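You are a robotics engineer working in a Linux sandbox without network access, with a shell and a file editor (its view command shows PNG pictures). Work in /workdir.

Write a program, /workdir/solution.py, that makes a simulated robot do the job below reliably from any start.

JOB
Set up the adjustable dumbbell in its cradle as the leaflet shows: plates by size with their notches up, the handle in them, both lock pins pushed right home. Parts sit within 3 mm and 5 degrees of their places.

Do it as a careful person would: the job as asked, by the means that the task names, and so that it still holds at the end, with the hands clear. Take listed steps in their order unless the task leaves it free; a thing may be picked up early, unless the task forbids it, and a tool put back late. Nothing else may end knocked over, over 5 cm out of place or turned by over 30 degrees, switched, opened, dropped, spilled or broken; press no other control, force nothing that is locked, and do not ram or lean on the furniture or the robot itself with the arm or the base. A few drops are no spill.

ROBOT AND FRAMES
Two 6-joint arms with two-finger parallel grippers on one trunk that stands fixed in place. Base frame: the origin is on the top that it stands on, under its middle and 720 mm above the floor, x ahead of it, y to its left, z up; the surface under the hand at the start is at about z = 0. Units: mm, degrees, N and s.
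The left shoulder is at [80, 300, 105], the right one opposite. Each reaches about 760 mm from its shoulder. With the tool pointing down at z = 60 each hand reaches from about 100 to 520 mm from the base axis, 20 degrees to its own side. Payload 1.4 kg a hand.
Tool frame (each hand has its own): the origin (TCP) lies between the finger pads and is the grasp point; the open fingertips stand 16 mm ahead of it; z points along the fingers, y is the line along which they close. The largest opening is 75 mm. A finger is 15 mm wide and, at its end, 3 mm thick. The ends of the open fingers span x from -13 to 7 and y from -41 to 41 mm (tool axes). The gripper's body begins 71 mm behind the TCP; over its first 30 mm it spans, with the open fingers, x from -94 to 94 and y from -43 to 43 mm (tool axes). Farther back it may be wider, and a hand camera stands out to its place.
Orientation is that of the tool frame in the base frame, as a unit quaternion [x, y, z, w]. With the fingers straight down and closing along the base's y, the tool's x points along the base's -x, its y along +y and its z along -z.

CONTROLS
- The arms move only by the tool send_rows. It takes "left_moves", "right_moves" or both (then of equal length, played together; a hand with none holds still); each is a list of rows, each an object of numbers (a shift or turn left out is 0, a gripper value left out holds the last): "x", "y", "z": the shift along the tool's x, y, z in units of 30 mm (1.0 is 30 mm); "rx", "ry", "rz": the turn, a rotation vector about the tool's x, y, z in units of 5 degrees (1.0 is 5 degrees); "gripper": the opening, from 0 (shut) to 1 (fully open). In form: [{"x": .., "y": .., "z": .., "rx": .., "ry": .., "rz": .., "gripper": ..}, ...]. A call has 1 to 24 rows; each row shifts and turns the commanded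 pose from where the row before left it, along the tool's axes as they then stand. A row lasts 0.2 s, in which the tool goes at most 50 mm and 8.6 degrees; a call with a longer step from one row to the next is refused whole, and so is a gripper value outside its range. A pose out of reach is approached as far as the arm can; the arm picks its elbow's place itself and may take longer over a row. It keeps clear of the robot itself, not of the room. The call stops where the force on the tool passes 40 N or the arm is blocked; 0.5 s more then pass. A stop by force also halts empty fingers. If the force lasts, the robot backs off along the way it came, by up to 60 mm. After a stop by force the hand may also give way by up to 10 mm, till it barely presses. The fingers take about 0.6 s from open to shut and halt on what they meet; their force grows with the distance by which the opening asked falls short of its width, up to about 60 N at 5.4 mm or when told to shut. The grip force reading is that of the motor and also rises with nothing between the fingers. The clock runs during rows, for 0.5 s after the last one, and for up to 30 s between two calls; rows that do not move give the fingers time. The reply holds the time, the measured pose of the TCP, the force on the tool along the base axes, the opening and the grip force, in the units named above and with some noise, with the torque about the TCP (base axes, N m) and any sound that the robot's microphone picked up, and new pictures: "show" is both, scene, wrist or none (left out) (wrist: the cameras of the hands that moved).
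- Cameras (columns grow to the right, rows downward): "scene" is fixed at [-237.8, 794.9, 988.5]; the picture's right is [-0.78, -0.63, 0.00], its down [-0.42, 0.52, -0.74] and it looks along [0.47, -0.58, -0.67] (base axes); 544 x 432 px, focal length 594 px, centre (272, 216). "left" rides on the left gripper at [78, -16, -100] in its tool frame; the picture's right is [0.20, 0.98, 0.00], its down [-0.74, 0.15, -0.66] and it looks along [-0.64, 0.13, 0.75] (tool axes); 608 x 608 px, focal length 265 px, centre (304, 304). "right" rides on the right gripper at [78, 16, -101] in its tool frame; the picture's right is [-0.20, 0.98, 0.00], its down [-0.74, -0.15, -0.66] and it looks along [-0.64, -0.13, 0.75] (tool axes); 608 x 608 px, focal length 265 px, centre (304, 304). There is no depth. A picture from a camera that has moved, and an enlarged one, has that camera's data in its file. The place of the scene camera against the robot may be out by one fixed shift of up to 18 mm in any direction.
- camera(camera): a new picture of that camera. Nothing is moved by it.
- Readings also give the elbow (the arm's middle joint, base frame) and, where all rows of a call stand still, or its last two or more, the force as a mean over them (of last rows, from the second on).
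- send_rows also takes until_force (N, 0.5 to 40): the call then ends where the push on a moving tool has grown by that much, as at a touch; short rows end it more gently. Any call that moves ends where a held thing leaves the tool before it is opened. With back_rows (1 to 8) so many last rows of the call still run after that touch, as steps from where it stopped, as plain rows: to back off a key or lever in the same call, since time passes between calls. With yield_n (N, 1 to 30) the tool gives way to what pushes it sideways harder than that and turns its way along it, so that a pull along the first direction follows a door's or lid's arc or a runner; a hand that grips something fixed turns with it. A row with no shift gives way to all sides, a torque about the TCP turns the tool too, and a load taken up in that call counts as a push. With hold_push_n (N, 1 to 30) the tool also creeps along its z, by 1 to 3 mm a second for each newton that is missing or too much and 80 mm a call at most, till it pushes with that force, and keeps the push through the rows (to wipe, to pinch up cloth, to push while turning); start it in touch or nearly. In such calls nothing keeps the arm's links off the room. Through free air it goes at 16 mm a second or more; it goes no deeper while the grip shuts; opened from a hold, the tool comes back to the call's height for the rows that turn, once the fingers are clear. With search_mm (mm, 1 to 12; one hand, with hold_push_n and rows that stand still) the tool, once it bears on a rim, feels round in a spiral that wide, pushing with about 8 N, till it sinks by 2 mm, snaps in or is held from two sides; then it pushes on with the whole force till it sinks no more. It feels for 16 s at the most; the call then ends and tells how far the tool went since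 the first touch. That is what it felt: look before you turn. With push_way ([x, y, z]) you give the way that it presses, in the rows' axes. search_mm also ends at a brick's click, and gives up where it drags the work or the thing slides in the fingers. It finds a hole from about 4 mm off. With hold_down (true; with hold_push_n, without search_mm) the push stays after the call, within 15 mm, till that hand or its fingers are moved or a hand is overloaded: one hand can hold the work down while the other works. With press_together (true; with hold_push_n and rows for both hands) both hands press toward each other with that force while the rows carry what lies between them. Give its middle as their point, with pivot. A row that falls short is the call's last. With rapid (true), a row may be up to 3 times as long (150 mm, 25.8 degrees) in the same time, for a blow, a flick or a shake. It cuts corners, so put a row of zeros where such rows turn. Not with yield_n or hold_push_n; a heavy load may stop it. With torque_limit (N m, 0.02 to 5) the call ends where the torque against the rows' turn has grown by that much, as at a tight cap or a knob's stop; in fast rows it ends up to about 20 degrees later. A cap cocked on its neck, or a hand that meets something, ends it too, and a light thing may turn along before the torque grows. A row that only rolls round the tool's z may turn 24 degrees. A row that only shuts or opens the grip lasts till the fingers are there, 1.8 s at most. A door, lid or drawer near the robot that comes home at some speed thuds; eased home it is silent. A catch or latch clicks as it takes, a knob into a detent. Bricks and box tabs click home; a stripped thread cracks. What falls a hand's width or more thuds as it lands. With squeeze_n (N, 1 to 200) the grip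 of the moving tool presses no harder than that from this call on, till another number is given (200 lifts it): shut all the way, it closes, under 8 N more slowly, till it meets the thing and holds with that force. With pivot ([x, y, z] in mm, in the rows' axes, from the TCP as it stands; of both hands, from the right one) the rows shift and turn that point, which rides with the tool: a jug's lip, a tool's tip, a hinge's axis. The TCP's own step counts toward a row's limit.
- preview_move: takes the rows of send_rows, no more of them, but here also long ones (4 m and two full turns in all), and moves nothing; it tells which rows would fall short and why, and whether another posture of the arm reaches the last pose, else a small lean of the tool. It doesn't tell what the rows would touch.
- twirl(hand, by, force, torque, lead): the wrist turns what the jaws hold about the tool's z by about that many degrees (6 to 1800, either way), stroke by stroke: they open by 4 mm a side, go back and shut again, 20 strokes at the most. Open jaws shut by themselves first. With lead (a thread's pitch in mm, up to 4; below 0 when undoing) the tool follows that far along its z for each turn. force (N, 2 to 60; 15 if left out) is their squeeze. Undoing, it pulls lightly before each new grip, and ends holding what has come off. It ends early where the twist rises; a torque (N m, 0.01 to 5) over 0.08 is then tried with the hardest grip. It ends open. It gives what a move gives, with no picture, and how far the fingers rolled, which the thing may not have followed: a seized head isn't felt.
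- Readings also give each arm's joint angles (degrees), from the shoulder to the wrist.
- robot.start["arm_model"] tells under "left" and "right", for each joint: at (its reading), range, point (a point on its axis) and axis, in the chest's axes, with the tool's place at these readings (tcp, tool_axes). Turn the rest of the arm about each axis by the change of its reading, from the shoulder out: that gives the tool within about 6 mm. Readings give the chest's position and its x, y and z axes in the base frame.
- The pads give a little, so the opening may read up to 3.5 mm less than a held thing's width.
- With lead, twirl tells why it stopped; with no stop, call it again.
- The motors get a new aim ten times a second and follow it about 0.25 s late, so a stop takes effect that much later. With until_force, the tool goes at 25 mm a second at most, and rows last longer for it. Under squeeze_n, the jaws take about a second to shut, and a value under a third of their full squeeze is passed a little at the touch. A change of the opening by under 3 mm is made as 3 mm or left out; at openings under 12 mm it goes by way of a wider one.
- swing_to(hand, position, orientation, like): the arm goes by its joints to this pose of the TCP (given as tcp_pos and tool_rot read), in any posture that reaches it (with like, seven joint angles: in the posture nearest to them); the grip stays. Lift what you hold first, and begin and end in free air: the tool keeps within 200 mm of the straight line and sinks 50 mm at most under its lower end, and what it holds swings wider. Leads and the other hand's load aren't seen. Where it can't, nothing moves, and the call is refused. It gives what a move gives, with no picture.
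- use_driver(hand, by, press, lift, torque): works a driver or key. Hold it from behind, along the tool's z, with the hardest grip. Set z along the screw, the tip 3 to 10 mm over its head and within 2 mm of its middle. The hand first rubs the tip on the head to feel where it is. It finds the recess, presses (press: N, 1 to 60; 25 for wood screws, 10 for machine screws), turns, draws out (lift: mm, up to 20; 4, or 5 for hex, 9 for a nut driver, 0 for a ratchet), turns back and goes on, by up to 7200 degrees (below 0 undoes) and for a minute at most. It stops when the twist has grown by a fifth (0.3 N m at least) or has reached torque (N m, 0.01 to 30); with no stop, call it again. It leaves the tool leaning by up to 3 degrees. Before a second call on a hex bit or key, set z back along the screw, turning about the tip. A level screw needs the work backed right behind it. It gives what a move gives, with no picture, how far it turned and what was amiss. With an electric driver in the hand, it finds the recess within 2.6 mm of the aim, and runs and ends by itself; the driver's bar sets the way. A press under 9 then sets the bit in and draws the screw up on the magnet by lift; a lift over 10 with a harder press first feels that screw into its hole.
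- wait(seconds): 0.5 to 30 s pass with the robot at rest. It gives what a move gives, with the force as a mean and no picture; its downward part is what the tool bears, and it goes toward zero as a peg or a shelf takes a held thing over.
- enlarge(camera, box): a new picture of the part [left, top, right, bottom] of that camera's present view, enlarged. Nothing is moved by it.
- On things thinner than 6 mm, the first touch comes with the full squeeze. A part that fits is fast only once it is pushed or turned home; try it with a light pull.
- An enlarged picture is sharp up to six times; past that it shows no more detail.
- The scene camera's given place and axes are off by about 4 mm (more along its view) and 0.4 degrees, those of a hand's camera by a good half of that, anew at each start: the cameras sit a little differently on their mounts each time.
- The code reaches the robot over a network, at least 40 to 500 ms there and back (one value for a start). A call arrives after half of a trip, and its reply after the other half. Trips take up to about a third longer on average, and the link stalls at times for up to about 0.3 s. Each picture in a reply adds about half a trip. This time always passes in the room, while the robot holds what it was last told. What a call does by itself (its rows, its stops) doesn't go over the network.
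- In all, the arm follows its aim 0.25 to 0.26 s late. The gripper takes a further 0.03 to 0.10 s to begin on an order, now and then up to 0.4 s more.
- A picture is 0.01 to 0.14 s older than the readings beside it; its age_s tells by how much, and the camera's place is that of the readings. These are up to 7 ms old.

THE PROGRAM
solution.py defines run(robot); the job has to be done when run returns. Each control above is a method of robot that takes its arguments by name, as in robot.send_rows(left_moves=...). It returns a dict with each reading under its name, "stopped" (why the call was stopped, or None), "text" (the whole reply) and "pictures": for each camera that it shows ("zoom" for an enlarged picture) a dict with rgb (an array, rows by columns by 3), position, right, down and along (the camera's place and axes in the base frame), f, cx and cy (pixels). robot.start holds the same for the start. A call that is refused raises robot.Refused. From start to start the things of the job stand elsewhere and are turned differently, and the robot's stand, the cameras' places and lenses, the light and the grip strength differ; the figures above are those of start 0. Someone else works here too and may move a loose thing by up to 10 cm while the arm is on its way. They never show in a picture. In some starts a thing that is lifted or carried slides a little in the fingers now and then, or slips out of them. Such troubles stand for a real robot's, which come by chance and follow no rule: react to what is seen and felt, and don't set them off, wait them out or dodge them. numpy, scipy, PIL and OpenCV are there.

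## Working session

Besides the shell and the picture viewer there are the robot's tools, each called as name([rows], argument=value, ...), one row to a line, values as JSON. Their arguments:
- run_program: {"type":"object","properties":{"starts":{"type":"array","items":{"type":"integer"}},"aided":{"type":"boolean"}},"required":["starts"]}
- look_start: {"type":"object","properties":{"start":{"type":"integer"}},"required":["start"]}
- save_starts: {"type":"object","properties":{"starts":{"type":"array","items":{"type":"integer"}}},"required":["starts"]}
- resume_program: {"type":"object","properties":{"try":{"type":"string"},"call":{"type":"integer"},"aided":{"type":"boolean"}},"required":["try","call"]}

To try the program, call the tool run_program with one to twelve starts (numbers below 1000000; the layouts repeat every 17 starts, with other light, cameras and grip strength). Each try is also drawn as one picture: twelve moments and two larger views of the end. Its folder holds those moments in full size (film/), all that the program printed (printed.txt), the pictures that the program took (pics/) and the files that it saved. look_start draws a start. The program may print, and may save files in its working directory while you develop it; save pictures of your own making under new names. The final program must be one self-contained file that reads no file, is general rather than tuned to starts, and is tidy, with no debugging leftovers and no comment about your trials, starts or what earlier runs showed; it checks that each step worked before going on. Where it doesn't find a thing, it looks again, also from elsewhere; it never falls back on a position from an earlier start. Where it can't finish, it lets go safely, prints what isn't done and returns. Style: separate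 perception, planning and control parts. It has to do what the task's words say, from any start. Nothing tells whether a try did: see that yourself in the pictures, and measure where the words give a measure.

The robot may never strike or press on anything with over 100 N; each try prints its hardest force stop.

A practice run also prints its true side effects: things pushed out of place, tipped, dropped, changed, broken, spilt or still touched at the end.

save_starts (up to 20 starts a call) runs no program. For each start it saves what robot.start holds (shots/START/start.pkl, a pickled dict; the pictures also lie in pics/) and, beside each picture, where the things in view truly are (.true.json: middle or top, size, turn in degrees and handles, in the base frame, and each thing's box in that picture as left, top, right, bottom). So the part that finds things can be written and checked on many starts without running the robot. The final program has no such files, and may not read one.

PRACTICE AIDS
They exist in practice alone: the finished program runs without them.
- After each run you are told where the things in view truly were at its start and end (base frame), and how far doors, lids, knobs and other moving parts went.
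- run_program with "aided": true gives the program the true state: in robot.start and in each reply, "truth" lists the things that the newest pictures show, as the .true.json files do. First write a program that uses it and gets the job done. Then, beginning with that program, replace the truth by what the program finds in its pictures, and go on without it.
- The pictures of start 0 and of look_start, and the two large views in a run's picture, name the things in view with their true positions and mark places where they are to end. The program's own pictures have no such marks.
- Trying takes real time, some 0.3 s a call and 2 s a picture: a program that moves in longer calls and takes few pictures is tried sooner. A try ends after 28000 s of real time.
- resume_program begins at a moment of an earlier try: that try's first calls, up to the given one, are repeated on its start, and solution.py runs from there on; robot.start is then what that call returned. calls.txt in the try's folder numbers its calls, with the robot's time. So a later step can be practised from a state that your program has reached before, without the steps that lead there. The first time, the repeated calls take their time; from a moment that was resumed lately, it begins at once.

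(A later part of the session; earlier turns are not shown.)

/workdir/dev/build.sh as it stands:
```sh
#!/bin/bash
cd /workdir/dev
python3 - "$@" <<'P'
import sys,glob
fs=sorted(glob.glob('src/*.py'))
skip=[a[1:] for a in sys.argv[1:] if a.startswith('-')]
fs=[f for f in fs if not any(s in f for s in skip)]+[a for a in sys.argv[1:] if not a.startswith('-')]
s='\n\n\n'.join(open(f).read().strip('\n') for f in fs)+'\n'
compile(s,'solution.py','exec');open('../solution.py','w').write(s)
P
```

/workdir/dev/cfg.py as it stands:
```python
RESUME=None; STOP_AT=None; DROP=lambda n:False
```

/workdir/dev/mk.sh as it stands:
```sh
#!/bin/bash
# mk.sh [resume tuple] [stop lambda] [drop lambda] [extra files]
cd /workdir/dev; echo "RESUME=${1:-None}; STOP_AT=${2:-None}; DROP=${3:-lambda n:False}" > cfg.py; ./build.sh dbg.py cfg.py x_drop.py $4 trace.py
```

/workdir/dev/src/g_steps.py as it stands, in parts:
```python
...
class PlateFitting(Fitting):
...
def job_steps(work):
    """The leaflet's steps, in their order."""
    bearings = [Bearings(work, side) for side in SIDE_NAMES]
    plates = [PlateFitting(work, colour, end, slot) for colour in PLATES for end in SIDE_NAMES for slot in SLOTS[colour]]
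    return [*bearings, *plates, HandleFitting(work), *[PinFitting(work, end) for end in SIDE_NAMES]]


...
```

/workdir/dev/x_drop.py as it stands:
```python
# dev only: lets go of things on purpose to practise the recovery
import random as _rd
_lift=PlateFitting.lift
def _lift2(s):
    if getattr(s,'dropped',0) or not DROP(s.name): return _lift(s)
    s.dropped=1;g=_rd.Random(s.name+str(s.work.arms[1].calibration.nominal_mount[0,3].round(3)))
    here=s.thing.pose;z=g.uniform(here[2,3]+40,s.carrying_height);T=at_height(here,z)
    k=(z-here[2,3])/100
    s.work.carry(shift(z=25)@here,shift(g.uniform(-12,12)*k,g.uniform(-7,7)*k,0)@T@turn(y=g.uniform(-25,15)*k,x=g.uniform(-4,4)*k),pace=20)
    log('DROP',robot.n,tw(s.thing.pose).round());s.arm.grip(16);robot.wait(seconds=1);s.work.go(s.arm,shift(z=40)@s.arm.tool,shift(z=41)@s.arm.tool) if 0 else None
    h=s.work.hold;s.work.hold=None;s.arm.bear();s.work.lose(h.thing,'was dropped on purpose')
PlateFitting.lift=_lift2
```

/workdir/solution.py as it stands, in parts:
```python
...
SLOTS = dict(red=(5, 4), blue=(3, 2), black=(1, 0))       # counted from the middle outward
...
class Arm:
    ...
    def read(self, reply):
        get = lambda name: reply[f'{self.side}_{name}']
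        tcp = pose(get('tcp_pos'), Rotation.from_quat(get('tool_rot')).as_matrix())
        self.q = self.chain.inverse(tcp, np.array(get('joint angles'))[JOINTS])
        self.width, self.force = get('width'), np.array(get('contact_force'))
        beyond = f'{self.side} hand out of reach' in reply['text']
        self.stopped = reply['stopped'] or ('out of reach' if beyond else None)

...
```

```bash
cd /workdir/dev; python3 - <<'P'
p='src/g_steps.py';s=open(p).read()
s=s.replace("""    plates = [PlateFitting(work, colour, end, slot) for colour in PLATES for end in SIDE_NAMES for slot in SLOTS[colour]]
""","""    plates = [PlateFitting(work, colour, end, slot)
              for colour in PLATES for end in SIDE_NAMES for slot in SLOTS[colour]]
""")
open(p,'w').write(s)
P
awk 'length>120 {print FILENAME": "FNR}' src/*.py; ./build.sh; wc ../solution.py; cp -r src src_023
```

```text
 1796 10262 86217 ../solution.py
```

run_program(starts=[201,202,203,204,205,206], aided=false)

```text
start 201: the program ran to its end; ended at 702 s after 410 calls; force stops 0; side effects: none; picture: runs/023_start201/film.png
truly, at the start (base frame, mm): large weight plate middle [455.0, 312.0, 57.0], turned -90.0 degrees; large weight plate middle [455.0, 198.0, 57.0], turned -90.0 degrees; medium weight plate middle [455.0, 350.0, 51.0], turned -90.0 degrees; medium weight plate middle [455.0, 236.0, 51.0], turned -90.0 degrees; small weight plate middle [455.0, 160.0, 45.0], turned -90.0 degrees; small weight plate middle [455.0, 274.0, 45.0], turned -90.0 degrees; lock pin middle [230.0, 268.0, 12.0], turned -1.0 degrees; large weight plate middle [455.0, -390.0, 57.0], turned -90.0 degrees; large weight plate middle [455.0, -276.0, 57.0], turned -90.0 degrees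; medium weight plate middle [455.0, -238.0, 51.0], turned -90.0 degrees; medium weight plate middle [455.0, -352.0, 51.0], turned -90.0 degrees; small weight plate middle [455.0, -200.0, 45.0], turned -90.0 degrees; small weight plate middle [455.0, -314.0, 45.0], turned -90.0 degrees; lock pin middle [230.0, -308.0, 12.0], turned -179.0 degrees; dumbbell handle middle [138.0, -9.0, 40.0], turned 96.0 degrees; steel handle weight middle [230.0, 495.0, 50.0], turned -90.0 degrees
truly, at the end (base frame, mm): large weight plate middle [350.0, 64.0, 62.0], turned -90.0 degrees; large weight plate middle [350.0, 77.0, 62.0], turned -90.0 degrees; medium weight plate middle [350.0, 91.0, 62.0], turned -90.0 degrees; medium weight plate middle [350.0, 105.0, 62.0], turned -90.0 degrees; small weight plate middle [350.0, 132.0, 62.0], turned -90.0 degrees; small weight plate middle [350.0, 119.0, 62.0], turned -90.0 degrees; lock pin middle [350.0, 101.0, 35.0], turned 0.0 degrees; large weight plate middle [350.0, -104.0, 62.0], turned -90.0 degrees; large weight plate middle [350.0, -117.0, 62.0], turned -90.0 degrees; medium weight plate middle [350.0, -145.0, 62.0], turned -90.0 degrees; medium weight plate middle [350.0, -131.0, 62.0], turned -90.0 degrees; small weight plate middle [350.0, -173.0, 62.0], turned -90.0 degrees; small weight plate middle [349.0, -159.0, 62.0], turned -90.0 degrees; lock pin middle [350.0, -141.0, 35.0], turned -180.0 degrees; dumbbell handle middle [350.0, -20.0, 62.0], turned 90.0 degrees; dumbbell leaflet middle [627.0, 4.0, 133.0], turned -90.0 degrees
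The dumbbell is set up.

start 202: the program ran to its end; ended at 1041 s after 509 calls; force stops 0; side effects: none; picture: runs/023_start202/film.png
truly, at the start (base frame, mm): large weight plate middle [455.0, 312.0, 57.0], turned -90.0 degrees; large weight plate middle [455.0, 198.0, 57.0], turned -90.0 degrees; medium weight plate middle [455.0, 350.0, 51.0], turned -90.0 degrees; medium weight plate middle [455.0, 236.0, 51.0], turned -90.0 degrees; small weight plate middle [455.0, 160.0, 45.0], turned -90.0 degrees; small weight plate middle [455.0, 274.0, 45.0], turned -90.0 degrees; lock pin middle [230.0, 268.0, 12.0], turned -1.0 degrees; large weight plate middle [455.0, -390.0, 57.0], turned -90.0 degrees; large weight plate middle [455.0, -276.0, 57.0], turned -90.0 degrees; medium weight plate middle [455.0, -238.0, 51.0], turned -90.0 degrees; medium weight plate middle [455.0, -352.0, 51.0], turned -90.0 degrees; small weight plate middle [455.0, -200.0, 45.0], turned -90.0 degrees; small weight plate middle [455.0, -314.0, 45.0], turned -90.0 degrees; lock pin middle [230.0, -308.0, 12.0], turned -179.0 degrees; dumbbell handle middle [148.0, -12.0, 40.0], turned -82.0 degrees; steel handle weight middle [230.0, 495.0, 50.0], turned -90.0 degrees
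truly, at the end (base frame, mm): large weight plate middle [350.0, 63.0, 62.0], turned -90.0 degrees; large weight plate middle [350.0, 77.0, 62.0], turned -90.0 degrees; medium weight plate middle [350.0, 91.0, 62.0], turned -90.0 degrees; medium weight plate middle [350.0, 105.0, 62.0], turned -90.0 degrees; small weight plate middle [350.0, 132.0, 62.0], turned -90.0 degrees; small weight plate middle [350.0, 119.0, 62.0], turned -90.0 degrees; lock pin middle [350.0, 101.0, 35.0], turned 179.0 degrees; large weight plate middle [350.0, -104.0, 62.0], turned -90.0 degrees; large weight plate middle [350.0, -117.0, 62.0], turned -90.0 degrees; medium weight plate middle [350.0, -145.0, 62.0], turned -90.0 degrees; medium weight plate middle [350.0, -131.0, 62.0], turned -90.0 degrees; small weight plate middle [350.0, -173.0, 62.0], turned -90.0 degrees; small weight plate middle [350.0, -159.0, 62.0], turned -90.0 degrees; lock pin middle [350.0, -141.0, 35.0], turned 180.0 degrees; dumbbell handle middle [350.0, -20.0, 62.0], turned -90.0 degrees; dumbbell leaflet middle [628.0, 32.0, 133.0], turned -90.0 degrees
Trouble: the lock pin does not show at its place.
Trouble: the lock pin was not found.
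Trouble: there is no way to take the lock pin and put it down.
Trouble: there is no way to take the lock pin and put it down.
Trouble: there is no way to take the lock pin and put it down.
Trouble: there is no way to take the lock pin and put it down.
Trouble: there is no way to take the lock pin and put it down.
Trouble: there is no way to take the lock pin and put it down.
Not done: push the right lock pin home.

start 203: the program ran to its end; ended at 1097 s after 582 calls; force stops 0; side effects: none; picture: runs/023_start203/film.png
truly, at the start (base frame, mm): large weight plate middle [455.0, 312.0, 57.0], turned -90.0 degrees; large weight plate middle [455.0, 198.0, 57.0], turned -90.0 degrees; medium weight plate middle [455.0, 350.0, 51.0], turned -90.0 degrees; medium weight plate middle [455.0, 236.0, 51.0], turned -90.0 degrees; small weight plate middle [455.0, 160.0, 45.0], turned -90.0 degrees; small weight plate middle [455.0, 274.0, 45.0], turned -90.0 degrees; lock pin middle [230.0, 268.0, 12.0], turned -1.0 degrees; large weight plate middle [455.0, -390.0, 57.0], turned -90.0 degrees; large weight plate middle [455.0, -276.0, 57.0], turned -90.0 degrees; medium weight plate middle [455.0, -238.0, 51.0], turned -90.0 degrees; medium weight plate middle [455.0, -352.0, 51.0], turned -90.0 degrees; small weight plate middle [455.0, -200.0, 45.0], turned -90.0 degrees; small weight plate middle [455.0, -314.0, 45.0], turned -90.0 degrees; lock pin middle [230.0, -308.0, 12.0], turned -179.0 degrees; dumbbell handle middle [229.0, -9.0, 40.0], turned -94.0 degrees; steel handle weight middle [230.0, 495.0, 50.0], turned -90.0 degrees
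truly, at the end (base frame, mm): large weight plate middle [350.0, 64.0, 62.0], turned -90.0 degrees; large weight plate middle [350.0, 78.0, 62.0], turned -90.0 degrees; medium weight plate middle [349.0, 91.0, 62.0], turned -90.0 degrees; medium weight plate middle [349.0, 105.0, 62.0], turned -90.0 degrees; small weight plate middle [350.0, 133.0, 62.0], turned -90.0 degrees; small weight plate middle [350.0, 119.0, 62.0], turned -90.0 degrees; lock pin middle [349.0, 101.0, 35.0], turned 0.0 degrees; large weight plate middle [350.0, -104.0, 62.0], turned -90.0 degrees; large weight plate middle [350.0, -117.0, 62.0], turned -90.0 degrees; medium weight plate middle [350.0, -145.0, 62.0], turned -90.0 degrees; medium weight plate middle [350.0, -131.0, 62.0], turned -90.0 degrees; small weight plate middle [349.0, -172.0, 62.0], turned -90.0 degrees; small weight plate middle [349.0, -159.0, 62.0], turned -90.0 degrees; lock pin middle [349.0, -148.0, 36.0], turned 3.0 degrees; dumbbell handle middle [350.0, -20.0, 62.0], turned -90.0 degrees; dumbbell leaflet middle [629.0, -20.0, 133.0], turned -90.0 degrees
Trouble: the handle slipped out of the fingers.
Trouble: the lock pin does not show at its place.
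The dumbbell is set up.

start 204: the program ran to its end; ended at 967 s after 487 calls; force stops 0; side effects: none; picture: runs/023_start204/film.png
truly, at the start (base frame, mm): large weight plate middle [455.0, 312.0, 57.0], turned -90.0 degrees; large weight plate middle [455.0, 198.0, 57.0], turned -90.0 degrees; medium weight plate middle [455.0, 350.0, 51.0], turned -90.0 degrees; medium weight plate middle [455.0, 236.0, 51.0], turned -90.0 degrees; small weight plate middle [455.0, 160.0, 45.0], turned -90.0 degrees; small weight plate middle [455.0, 274.0, 45.0], turned -90.0 degrees; lock pin middle [230.0, 268.0, 12.0], turned -1.0 degrees; large weight plate middle [455.0, -390.0, 57.0], turned -90.0 degrees; large weight plate middle [455.0, -276.0, 57.0], turned -90.0 degrees; medium weight plate middle [455.0, -238.0, 51.0], turned -90.0 degrees; medium weight plate middle [455.0, -352.0, 51.0], turned -90.0 degrees; small weight plate middle [455.0, -200.0, 45.0], turned -90.0 degrees; small weight plate middle [455.0, -314.0, 45.0], turned -90.0 degrees; lock pin middle [230.0, -308.0, 12.0], turned -179.0 degrees; dumbbell handle middle [182.0, -49.0, 40.0], turned -88.0 degrees; white rope cord middle [417.0, 565.0, 3.0]
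truly, at the end (base frame, mm): large weight plate middle [350.0, 64.0, 62.0], turned -90.0 degrees; large weight plate middle [350.0, 77.0, 62.0], turned -90.0 degrees; medium weight plate middle [350.0, 105.0, 62.0], turned -90.0 degrees; medium weight plate middle [350.0, 91.0, 62.0], turned -90.0 degrees; small weight plate middle [350.0, 132.0, 62.0], turned -90.0 degrees; small weight plate middle [350.0, 119.0, 62.0], turned -90.0 degrees; lock pin middle [350.0, 101.0, 35.0], turned 0.0 degrees; large weight plate middle [350.0, -104.0, 62.0], turned -90.0 degrees; large weight plate middle [350.0, -117.0, 62.0], turned -90.0 degrees; medium weight plate middle [349.0, -145.0, 62.0], turned -90.0 degrees; medium weight plate middle [349.0, -131.0, 62.0], turned -90.0 degrees; small weight plate middle [349.0, -172.0, 62.0], turned -90.0 degrees; small weight plate middle [349.0, -159.0, 62.0], turned 90.0 degrees; lock pin middle [349.0, -141.0, 35.0], turned -1.0 degrees; dumbbell handle middle [350.0, -20.0, 62.0], turned -90.0 degrees; dumbbell leaflet middle [629.0, -20.0, 133.0], turned -90.0 degrees
Trouble: the red plate slipped out of the fingers.
Trouble: the black plate slipped out of the fingers.
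The dumbbell is set up.

start 205: the program ran to its end; ended at 1538 s after 650 calls; force stops 0; side effects: none; picture: runs/023_start205/film.png
truly, at the start (base frame, mm): large weight plate middle [455.0, 312.0, 57.0], turned -90.0 degrees; large weight plate middle [455.0, 198.0, 57.0], turned -90.0 degrees; medium weight plate middle [455.0, 350.0, 51.0], turned -90.0 degrees; medium weight plate middle [455.0, 236.0, 51.0], turned -90.0 degrees; small weight plate middle [455.0, 160.0, 45.0], turned -90.0 degrees; small weight plate middle [455.0, 274.0, 45.0], turned -90.0 degrees; lock pin middle [230.0, 268.0, 12.0], turned -1.0 degrees; large weight plate middle [455.0, -390.0, 57.0], turned -90.0 degrees; large weight plate middle [455.0, -276.0, 57.0], turned -90.0 degrees; medium weight plate middle [455.0, -238.0, 51.0], turned -90.0 degrees; medium weight plate middle [455.0, -352.0, 51.0], turned -90.0 degrees; small weight plate middle [455.0, -200.0, 45.0], turned -90.0 degrees; small weight plate middle [455.0, -314.0, 45.0], turned -90.0 degrees; lock pin middle [230.0, -308.0, 12.0], turned -179.0 degrees; dumbbell handle middle [189.0, -31.0, 40.0], turned -65.0 degrees; steel handle weight middle [230.0, 495.0, 50.0], turned -90.0 degrees
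truly, at the end (base frame, mm): large weight plate middle [350.0, 64.0, 62.0], turned -90.0 degrees; large weight plate middle [350.0, 77.0, 62.0], turned -90.0 degrees; medium weight plate middle [350.0, 91.0, 62.0], turned -90.0 degrees; medium weight plate middle [350.0, 105.0, 62.0], turned -90.0 degrees; small weight plate middle [350.0, 132.0, 62.0], turned -90.0 degrees; small weight plate middle [350.0, 119.0, 62.0], turned -90.0 degrees; large weight plate middle [350.0, -104.0, 62.0], turned -90.0 degrees; large weight plate middle [350.0, -117.0, 62.0], turned -90.0 degrees; medium weight plate middle [351.0, -145.0, 62.0], turned -90.0 degrees; medium weight plate middle [350.0, -131.0, 62.0], turned -90.0 degrees; small weight plate middle [350.0, -172.0, 62.0], turned -90.0 degrees; small weight plate middle [350.0, -159.0, 62.0], turned -90.0 degrees; lock pin middle [350.0, -140.0, 35.0], turned 0.0 degrees; dumbbell handle middle [350.0, -20.0, 62.0], turned -90.0 degrees; dumbbell leaflet middle [620.0, -36.0, 133.0], turned -91.0 degrees; steel handle weight middle [230.0, 495.0, 50.0], turned -90.0 degrees
Trouble: the lock pin does not sit right.
Trouble: the lock pin does not sit right.
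Trouble: the lock pin does not sit right.
Trouble: the lock pin does not sit right.
Trouble: the lock pin does not sit right.
Trouble: the lock pin does not sit right.
Trouble: the lock pin does not sit right.
Trouble: the lock pin does not sit right.
Not done: push the right lock pin home.

start 206: the program ran to its end; ended at 1454 s after 665 calls; force stops 0; side effects: none; picture: runs/023_start206/film.png
truly, at the start (base frame, mm): large weight plate middle [455.0, 262.0, 57.0], turned -90.0 degrees; large weight plate middle [455.0, 148.0, 57.0], turned -90.0 degrees; medium weight plate middle [455.0, 300.0, 51.0], turned -90.0 degrees; medium weight plate middle [455.0, 186.0, 51.0], turned -90.0 degrees; small weight plate middle [455.0, 110.0, 45.0], turned -90.0 degrees; small weight plate middle [455.0, 224.0, 45.0], turned -90.0 degrees; lock pin middle [230.0, 218.0, 12.0], turned -1.0 degrees; large weight plate middle [455.0, -440.0, 57.0], turned -90.0 degrees; large weight plate middle [455.0, -326.0, 57.0], turned -90.0 degrees; medium weight plate middle [455.0, -288.0, 51.0], turned -90.0 degrees; medium weight plate middle [455.0, -402.0, 51.0], turned -90.0 degrees; small weight plate middle [455.0, -250.0, 45.0], turned -90.0 degrees; small weight plate middle [455.0, -364.0, 45.0], turned -90.0 degrees; lock pin middle [230.0, -358.0, 12.0], turned -179.0 degrees; dumbbell handle middle [249.0, -92.0, 40.0], turned 87.0 degrees; steel handle weight middle [230.0, 445.0, 50.0], turned -90.0 degrees
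truly, at the end (base frame, mm): large weight plate middle [349.0, 14.0, 62.0], turned -90.0 degrees; large weight plate middle [350.0, 27.0, 62.0], turned -90.0 degrees; medium weight plate middle [349.0, 41.0, 62.0], turned -90.0 degrees; medium weight plate middle [350.0, 55.0, 62.0], turned -90.0 degrees; small weight plate middle [350.0, 82.0, 62.0], turned -90.0 degrees; small weight plate middle [350.0, 69.0, 62.0], turned -90.0 degrees; lock pin middle [350.0, 50.0, 35.0], turned 0.0 degrees; large weight plate middle [350.0, -154.0, 62.0], turned -90.0 degrees; large weight plate middle [350.0, -167.0, 62.0], turned -90.0 degrees; medium weight plate middle [350.0, -195.0, 62.0], turned -90.0 degrees; medium weight plate middle [350.0, -181.0, 62.0], turned -90.0 degrees; small weight plate middle [350.0, -222.0, 62.0], turned -90.0 degrees; small weight plate middle [350.0, -209.0, 62.0], turned -90.0 degrees; lock pin middle [349.0, -190.0, 35.0], turned 1.0 degrees; dumbbell handle middle [350.0, -70.0, 62.0], turned 90.0 degrees; dumbbell leaflet middle [626.0, -145.0, 133.0], turned -91.0 degrees
Trouble: the lock pin does not sit right.
Trouble: the lock pin does not sit right.
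Trouble: the lock pin does not sit right.
Trouble: the lock pin does not sit right.
Trouble: the lock pin does not sit right.
Trouble: the lock pin does not sit right.
Trouble: the lock pin does not sit right.
Trouble: the lock pin does not sit right.
Not done: push the right lock pin home.
```

```bash
cd /workdir/runs; for s in 201 202 203 205 206; do echo == $s; ls 023_start$s/pics | grep png | tail -45 | tr '\n' ' '; echo; done; tail -5 023_start202/calls.txt | cut -c1-200
```

```text
== 201
354_left.png 356_right.png 357_left.png 359_right.png 360_left.png 362_right.png 363_left.png 366_right.png 367_left.png 369_right.png 370_left.png 374_right.png 376_right.png 379_left.png 381_left.png 383_left.png 385_left.png 390_left.png 392_left.png 394_left.png 396_left.png 398_left.png 401_left.png 403_left.png 405_left.png 407_left.png 409_left.png 413_zoom.png 418_left.png 420_right.png 422_right.png 424_right.png 426_right.png 431_right.png 433_right.png 436_right.png 438_right.png 440_right.png 442_right.png 444_right.png 446_right.png 448_right.png 450_right.png 454_zoom.png 459_right.png 
== 202
465_right.png 467_right.png 469_right.png 474_right.png 476_right.png 478_right.png 480_right.png 482_right.png 484_right.png 486_right.png 489_right.png 491_right.png 493_right.png 495_right.png 497_right.png 501_zoom.png 505_right.png 507_right.png 509_right.png 511_right.png 513_right.png 515_right.png 518_right.png 520_right.png 522_right.png 524_right.png 526_right.png 528_right.png 531_right.png 533_right.png 535_right.png 537_right.png 540_right.png 542_right.png 544_right.png 546_right.png 548_right.png 550_right.png 552_right.png 554_right.png 556_right.png 558_right.png 560_right.png 563_right.png 565_right.png 
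== 203
518_left.png 521_left.png 523_left.png 525_left.png 533_left.png 535_left.png 545_left.png 547_left.png 549_left.png 556_left.png 558_left.png 560_left.png 562_left.png 564_left.png 566_left.png 568_left.png 570_left.png 573_left.png 575_left.png 577_left.png 579_left.png 581_left.png 583_left.png 585_left.png 587_left.png 589_left.png 591_left.png 595_zoom.png 600_left.png 602_right.png 604_right.png 606_right.png 608_right.png 613_right.png 615_right.png 617_right.png 619_right.png 621_right.png 623_right.png 625_right.png 627_right.png 630_right.png 632_right.png 636_zoom.png 640_right.png 
== 205
550_zoom.png 554_right.png 558_zoom.png 561_right.png 565_zoom.png 568_right.png 572_zoom.png 576_right.png 580_zoom.png 583_right.png 587_zoom.png 590_right.png 594_zoom.png 597_right.png 602_zoom.png 605_right.png 609_zoom.png 612_right.png 616_zoom.png 619_right.png 623_zoom.png 627_right.png 631_zoom.png 634_right.png 638_zoom.png 641_right.png 645_zoom.png 648_right.png 653_zoom.png 656_right.png 660_zoom.png 663_right.png 667_zoom.png 670_right.png 674_zoom.png 677_right.png 682_zoom.png 685_right.png 689_zoom.png 692_right.png 696_zoom.png 699_right.png 703_zoom.png 706_right.png 714_right.png 
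== 206
565_zoom.png 569_right.png 573_zoom.png 576_right.png 580_zoom.png 583_right.png 587_zoom.png 590_right.png 595_zoom.png 598_right.png 602_zoom.png 605_right.png 609_zoom.png 612_right.png 616_zoom.png 620_right.png 624_zoom.png 627_right.png 631_zoom.png 634_right.png 638_zoom.png 641_right.png 645_zoom.png 649_right.png 653_zoom.png 656_right.png 660_zoom.png 663_right.png 667_zoom.png 670_right.png 674_zoom.png 678_right.png 682_zoom.png 685_right.png 689_zoom.png 692_right.png 696_zoom.png 699_right.png 703_zoom.png 706_right.png 711_zoom.png 714_right.png 718_zoom.png 721_right.png 728_right.png 
505 1022.6 s camera
506 1030.7 s send_rows
507 1030.9 s camera
508 1040.5 s send_rows
509 1040.6 s camera
```

View /workdir/runs/023_start203/film.png

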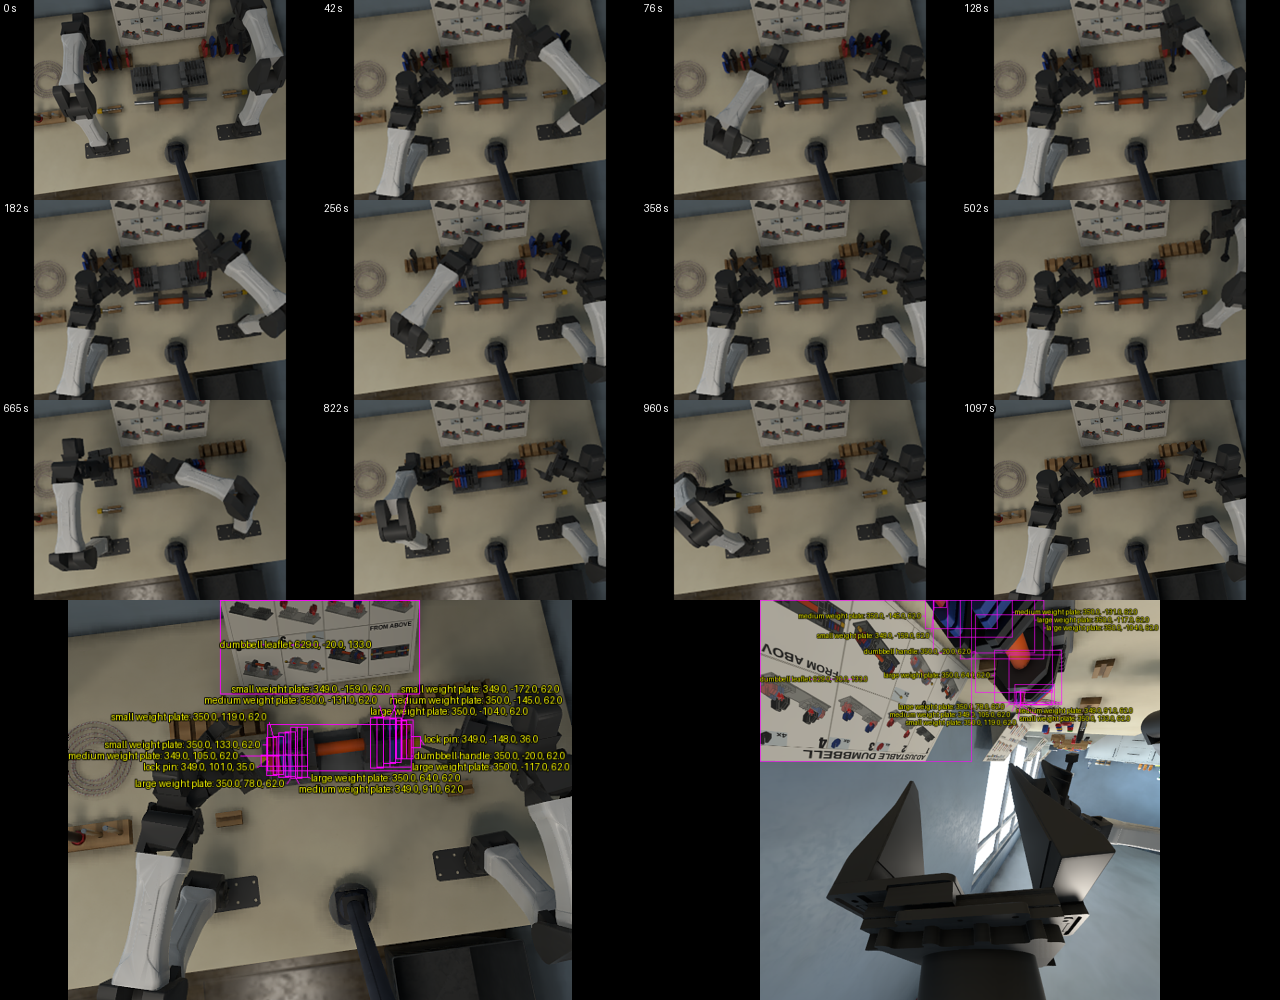

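```bash
cd /workdir/runs; python3 - <<'P'
import cv2,numpy as np
fs=['201/413_zoom','201/454_zoom','202/501_zoom','203/595_zoom','203/636_zoom','205/550_zoom','205/703_zoom','206/565_zoom','206/718_zoom']
ims=[]
for f in fs:
    s,n=f.split('/');im=cv2.imread(f'023_start{s}/pics/{n}.png');im=np.uint8(255*(im/255.)**.7);im=cv2.resize(im,(440,440));cv2.putText(im,f,(4,16),0,.55,(0,255,255));ims.append(im)
cv2.imwrite('/tmp/a.png',np.vstack([np.hstack(ims[k:k+3]) for k in (0,3,6)]))
P
```

```text
(no output)
```

View /tmp/a.png

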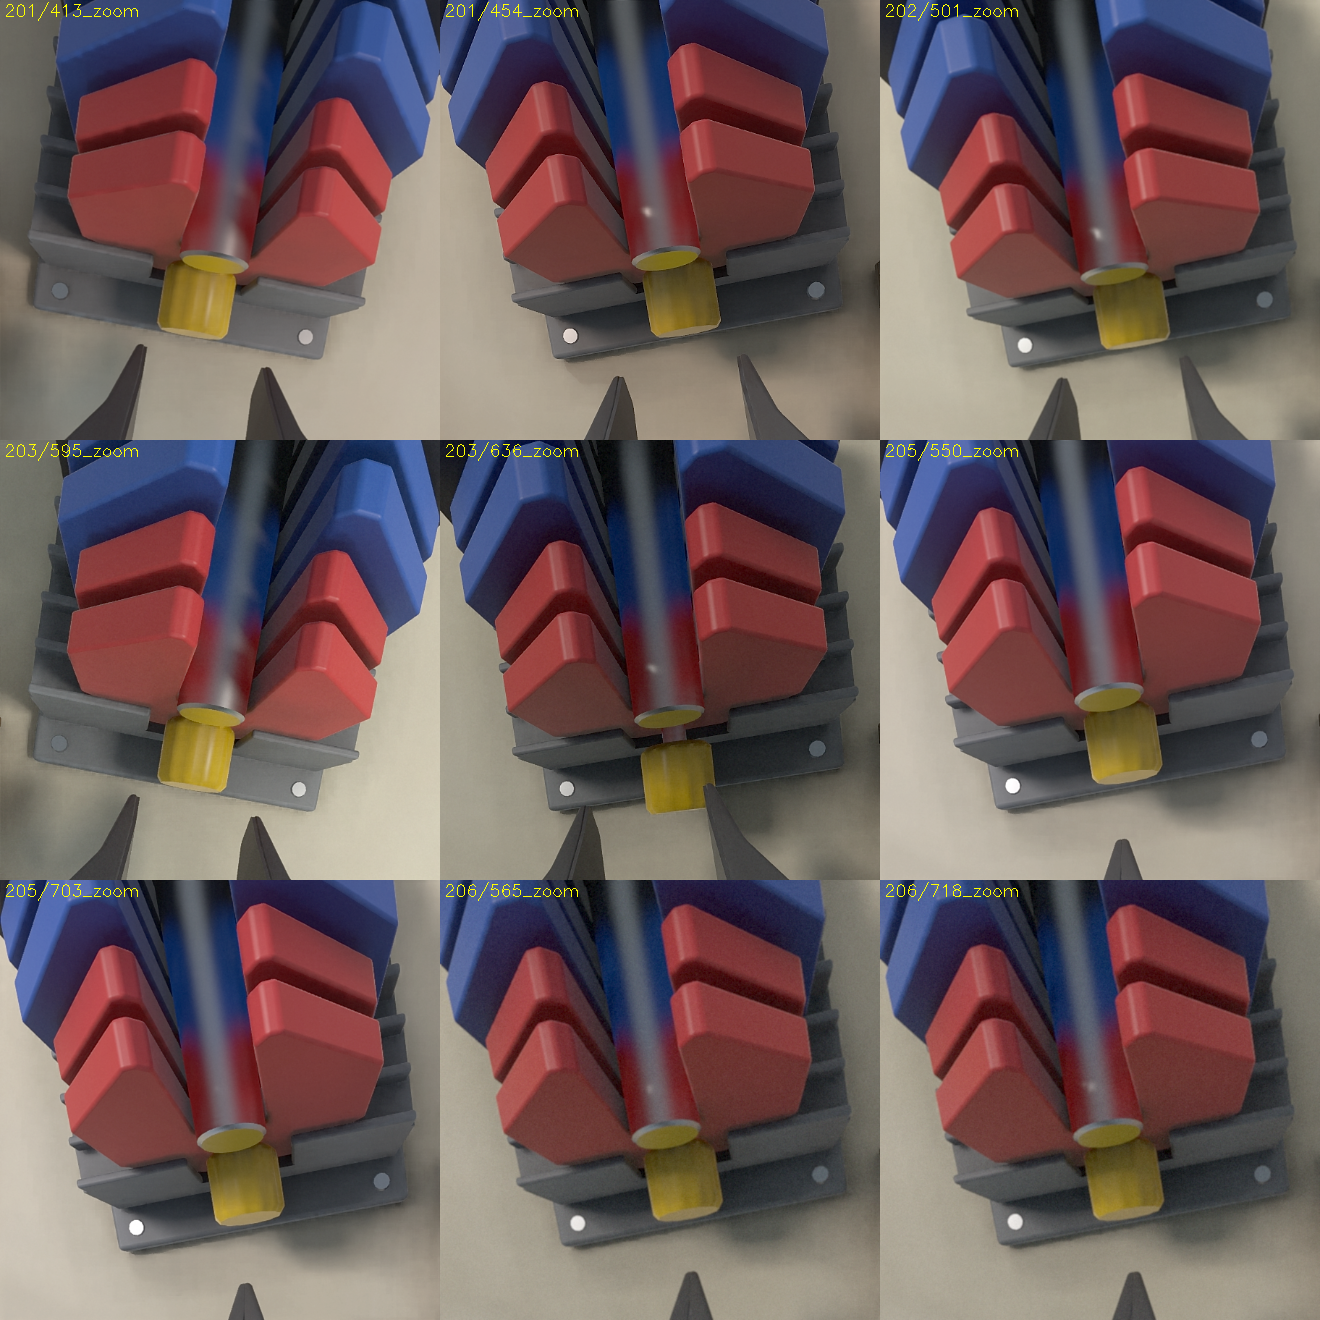

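```bash
cd /workdir/dev; ./mk.sh
```

```text
(no output)
```

run_program(starts=[202,203,205,206], aided=true)

```text
start 202: the program ran to its end; ended at 822 s after 452 calls; force stops 0; side effects: none; picture: runs/024_start202/film.png
truly, at the start (base frame, mm): large weight plate middle [455.0, 312.0, 57.0], turned -90.0 degrees; large weight plate middle [455.0, 198.0, 57.0], turned -90.0 degrees; medium weight plate middle [455.0, 350.0, 51.0], turned -90.0 degrees; medium weight plate middle [455.0, 236.0, 51.0], turned -90.0 degrees; small weight plate middle [455.0, 160.0, 45.0], turned -90.0 degrees; small weight plate middle [455.0, 274.0, 45.0], turned -90.0 degrees; lock pin middle [230.0, 268.0, 12.0], turned -1.0 degrees; large weight plate middle [455.0, -390.0, 57.0], turned -90.0 degrees; large weight plate middle [455.0, -276.0, 57.0], turned -90.0 degrees; medium weight plate middle [455.0, -238.0, 51.0], turned -90.0 degrees; medium weight plate middle [455.0, -352.0, 51.0], turned -90.0 degrees; small weight plate middle [455.0, -200.0, 45.0], turned -90.0 degrees; small weight plate middle [455.0, -314.0, 45.0], turned -90.0 degrees; lock pin middle [230.0, -308.0, 12.0], turned -179.0 degrees; dumbbell handle middle [148.0, -12.0, 40.0], turned -82.0 degrees; steel handle weight middle [230.0, 495.0, 50.0], turned -90.0 degrees
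truly, at the end (base frame, mm): large weight plate middle [351.0, 64.0, 62.0], turned -90.0 degrees; large weight plate middle [350.0, 77.0, 62.0], turned -90.0 degrees; medium weight plate middle [350.0, 91.0, 62.0], turned -90.0 degrees; medium weight plate middle [350.0, 105.0, 62.0], turned -90.0 degrees; small weight plate middle [349.0, 132.0, 62.0], turned -90.0 degrees; small weight plate middle [349.0, 119.0, 62.0], turned -90.0 degrees; lock pin middle [350.0, 100.0, 35.0], turned 0.0 degrees; large weight plate middle [350.0, -104.0, 62.0], turned -90.0 degrees; large weight plate middle [350.0, -117.0, 62.0], turned -90.0 degrees; medium weight plate middle [350.0, -145.0, 62.0], turned -90.0 degrees; medium weight plate middle [350.0, -131.0, 62.0], turned -90.0 degrees; small weight plate middle [350.0, -172.0, 62.0], turned -90.0 degrees; small weight plate middle [350.0, -159.0, 62.0], turned -90.0 degrees; lock pin middle [350.0, -140.0, 35.0], turned 0.0 degrees; dumbbell handle middle [350.0, -20.0, 62.0], turned -90.0 degrees; dumbbell leaflet middle [628.0, 32.0, 133.0], turned -90.0 degrees
The dumbbell is set up.

start 203: the program ran to its end; ended at 788 s after 442 calls; force stops 0; side effects: none; picture: runs/024_start203/film.png
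truly, at the start (base frame, mm): large weight plate middle [455.0, 312.0, 57.0], turned -90.0 degrees; large weight plate middle [455.0, 198.0, 57.0], turned -90.0 degrees; medium weight plate middle [455.0, 350.0, 51.0], turned -90.0 degrees; medium weight plate middle [455.0, 236.0, 51.0], turned -90.0 degrees; small weight plate middle [455.0, 160.0, 45.0], turned -90.0 degrees; small weight plate middle [455.0, 274.0, 45.0], turned -90.0 degrees; lock pin middle [230.0, 268.0, 12.0], turned -1.0 degrees; large weight plate middle [455.0, -390.0, 57.0], turned -90.0 degrees; large weight plate middle [455.0, -276.0, 57.0], turned -90.0 degrees; medium weight plate middle [455.0, -238.0, 51.0], turned -90.0 degrees; medium weight plate middle [455.0, -352.0, 51.0], turned -90.0 degrees; small weight plate middle [455.0, -200.0, 45.0], turned -90.0 degrees; small weight plate middle [455.0, -314.0, 45.0], turned -90.0 degrees; lock pin middle [230.0, -308.0, 12.0], turned -179.0 degrees; dumbbell handle middle [229.0, -9.0, 40.0], turned -94.0 degrees; steel handle weight middle [230.0, 495.0, 50.0], turned -90.0 degrees
truly, at the end (base frame, mm): large weight plate middle [350.0, 64.0, 62.0], turned -90.0 degrees; large weight plate middle [350.0, 77.0, 62.0], turned -90.0 degrees; medium weight plate middle [350.0, 92.0, 62.0], turned -90.0 degrees; medium weight plate middle [350.0, 105.0, 62.0], turned -90.0 degrees; small weight plate middle [350.0, 132.0, 62.0], turned -90.0 degrees; small weight plate middle [350.0, 119.0, 62.0], turned -90.0 degrees; lock pin middle [350.0, 101.0, 35.0], turned 0.0 degrees; large weight plate middle [350.0, -104.0, 62.0], turned -90.0 degrees; large weight plate middle [350.0, -117.0, 62.0], turned -90.0 degrees; medium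 weight plate middle [350.0, -145.0, 62.0], turned -90.0 degrees; medium weight plate middle [350.0, -131.0, 62.0], turned -90.0 degrees; small weight plate middle [350.0, -172.0, 62.0], turned -90.0 degrees; small weight plate middle [350.0, -159.0, 62.0], turned -90.0 degrees; lock pin middle [349.0, -141.0, 35.0], turned 0.0 degrees; dumbbell handle middle [350.0, -20.0, 62.0], turned -90.0 degrees; dumbbell leaflet middle [629.0, -20.0, 133.0], turned -90.0 degrees
The dumbbell is set up.

start 205: the program ran to its end; ended at 921 s after 423 calls; force stops 0; side effects: none; picture: runs/024_start205/film.png
truly, at the start (base frame, mm): large weight plate middle [455.0, 312.0, 57.0], turned -90.0 degrees; large weight plate middle [455.0, 198.0, 57.0], turned -90.0 degrees; medium weight plate middle [455.0, 350.0, 51.0], turned -90.0 degrees; medium weight plate middle [455.0, 236.0, 51.0], turned -90.0 degrees; small weight plate middle [455.0, 160.0, 45.0], turned -90.0 degrees; small weight plate middle [455.0, 274.0, 45.0], turned -90.0 degrees; lock pin middle [230.0, 268.0, 12.0], turned -1.0 degrees; large weight plate middle [455.0, -390.0, 57.0], turned -90.0 degrees; large weight plate middle [455.0, -276.0, 57.0], turned -90.0 degrees; medium weight plate middle [455.0, -238.0, 51.0], turned -90.0 degrees; medium weight plate middle [455.0, -352.0, 51.0], turned -90.0 degrees; small weight plate middle [455.0, -200.0, 45.0], turned -90.0 degrees; small weight plate middle [455.0, -314.0, 45.0], turned -90.0 degrees; lock pin middle [230.0, -308.0, 12.0], turned -179.0 degrees; dumbbell handle middle [189.0, -31.0, 40.0], turned -65.0 degrees; steel handle weight middle [230.0, 495.0, 50.0], turned -90.0 degrees
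truly, at the end (base frame, mm): large weight plate middle [350.0, 64.0, 62.0], turned -90.0 degrees; large weight plate middle [349.0, 77.0, 62.0], turned -90.0 degrees; medium weight plate middle [350.0, 91.0, 62.0], turned -90.0 degrees; medium weight plate middle [350.0, 105.0, 62.0], turned -90.0 degrees; small weight plate middle [350.0, 132.0, 62.0], turned -90.0 degrees; small weight plate middle [350.0, 119.0, 62.0], turned -90.0 degrees; large weight plate middle [349.0, -104.0, 62.0], turned -90.0 degrees; large weight plate middle [350.0, -117.0, 62.0], turned -90.0 degrees; medium weight plate middle [350.0, -145.0, 62.0], turned -90.0 degrees; medium weight plate middle [350.0, -132.0, 62.0], turned -90.0 degrees; small weight plate middle [350.0, -172.0, 62.0], turned -90.0 degrees; small weight plate middle [349.0, -159.0, 62.0], turned -90.0 degrees; lock pin middle [350.0, -141.0, 35.0], turned -180.0 degrees; dumbbell handle middle [350.0, -20.0, 62.0], turned -90.0 degrees; dumbbell leaflet middle [620.0, -36.0, 133.0], turned -91.0 degrees; steel handle weight middle [230.0, 495.0, 50.0], turned -90.0 degrees
The dumbbell is set up.

start 206: the program ran to its end; ended at 1377 s after 637 calls; force stops 0; side effects: none; picture: runs/024_start206/film.png
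truly, at the start (base frame, mm): large weight plate middle [455.0, 262.0, 57.0], turned -90.0 degrees; large weight plate middle [455.0, 148.0, 57.0], turned -90.0 degrees; medium weight plate middle [455.0, 300.0, 51.0], turned -90.0 degrees; medium weight plate middle [455.0, 186.0, 51.0], turned -90.0 degrees; small weight plate middle [455.0, 110.0, 45.0], turned -90.0 degrees; small weight plate middle [455.0, 224.0, 45.0], turned -90.0 degrees; lock pin middle [230.0, 218.0, 12.0], turned -1.0 degrees; large weight plate middle [455.0, -440.0, 57.0], turned -90.0 degrees; large weight plate middle [455.0, -326.0, 57.0], turned -90.0 degrees; medium weight plate middle [455.0, -288.0, 51.0], turned -90.0 degrees; medium weight plate middle [455.0, -402.0, 51.0], turned -90.0 degrees; small weight plate middle [455.0, -250.0, 45.0], turned -90.0 degrees; small weight plate middle [455.0, -364.0, 45.0], turned -90.0 degrees; lock pin middle [230.0, -358.0, 12.0], turned -179.0 degrees; dumbbell handle middle [249.0, -92.0, 40.0], turned 87.0 degrees; steel handle weight middle [230.0, 445.0, 50.0], turned -90.0 degrees
truly, at the end (base frame, mm): large weight plate middle [349.0, 14.0, 62.0], turned -90.0 degrees; large weight plate middle [350.0, 27.0, 62.0], turned -90.0 degrees; medium weight plate middle [350.0, 41.0, 62.0], turned -90.0 degrees; medium weight plate middle [350.0, 55.0, 62.0], turned -90.0 degrees; small weight plate middle [349.0, 82.0, 62.0], turned -90.0 degrees; small weight plate middle [349.0, 69.0, 62.0], turned -90.0 degrees; lock pin middle [350.0, 51.0, 35.0], turned 0.0 degrees; large weight plate middle [350.0, -154.0, 62.0], turned -90.0 degrees; large weight plate middle [350.0, -167.0, 62.0], turned -90.0 degrees; medium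 weight plate middle [350.0, -195.0, 62.0], turned -90.0 degrees; medium weight plate middle [349.0, -181.0, 62.0], turned -90.0 degrees; small weight plate middle [349.0, -222.0, 62.0], turned -90.0 degrees; small weight plate middle [349.0, -209.0, 62.0], turned -90.0 degrees; lock pin middle [350.0, -190.0, 35.0], turned 180.0 degrees; dumbbell handle middle [350.0, -70.0, 62.0], turned 90.0 degrees; dumbbell leaflet middle [626.0, -145.0, 133.0], turned -91.0 degrees
Trouble: the lock pin does not sit right.
Trouble: the lock pin does not sit right.
Trouble: the lock pin does not sit right.
Trouble: the lock pin does not sit right.
Trouble: the lock pin does not sit right.
Trouble: the lock pin does not sit right.
Trouble: the lock pin does not sit right.
Trouble: the lock pin does not sit right.
Not done: push the right lock pin home.
```

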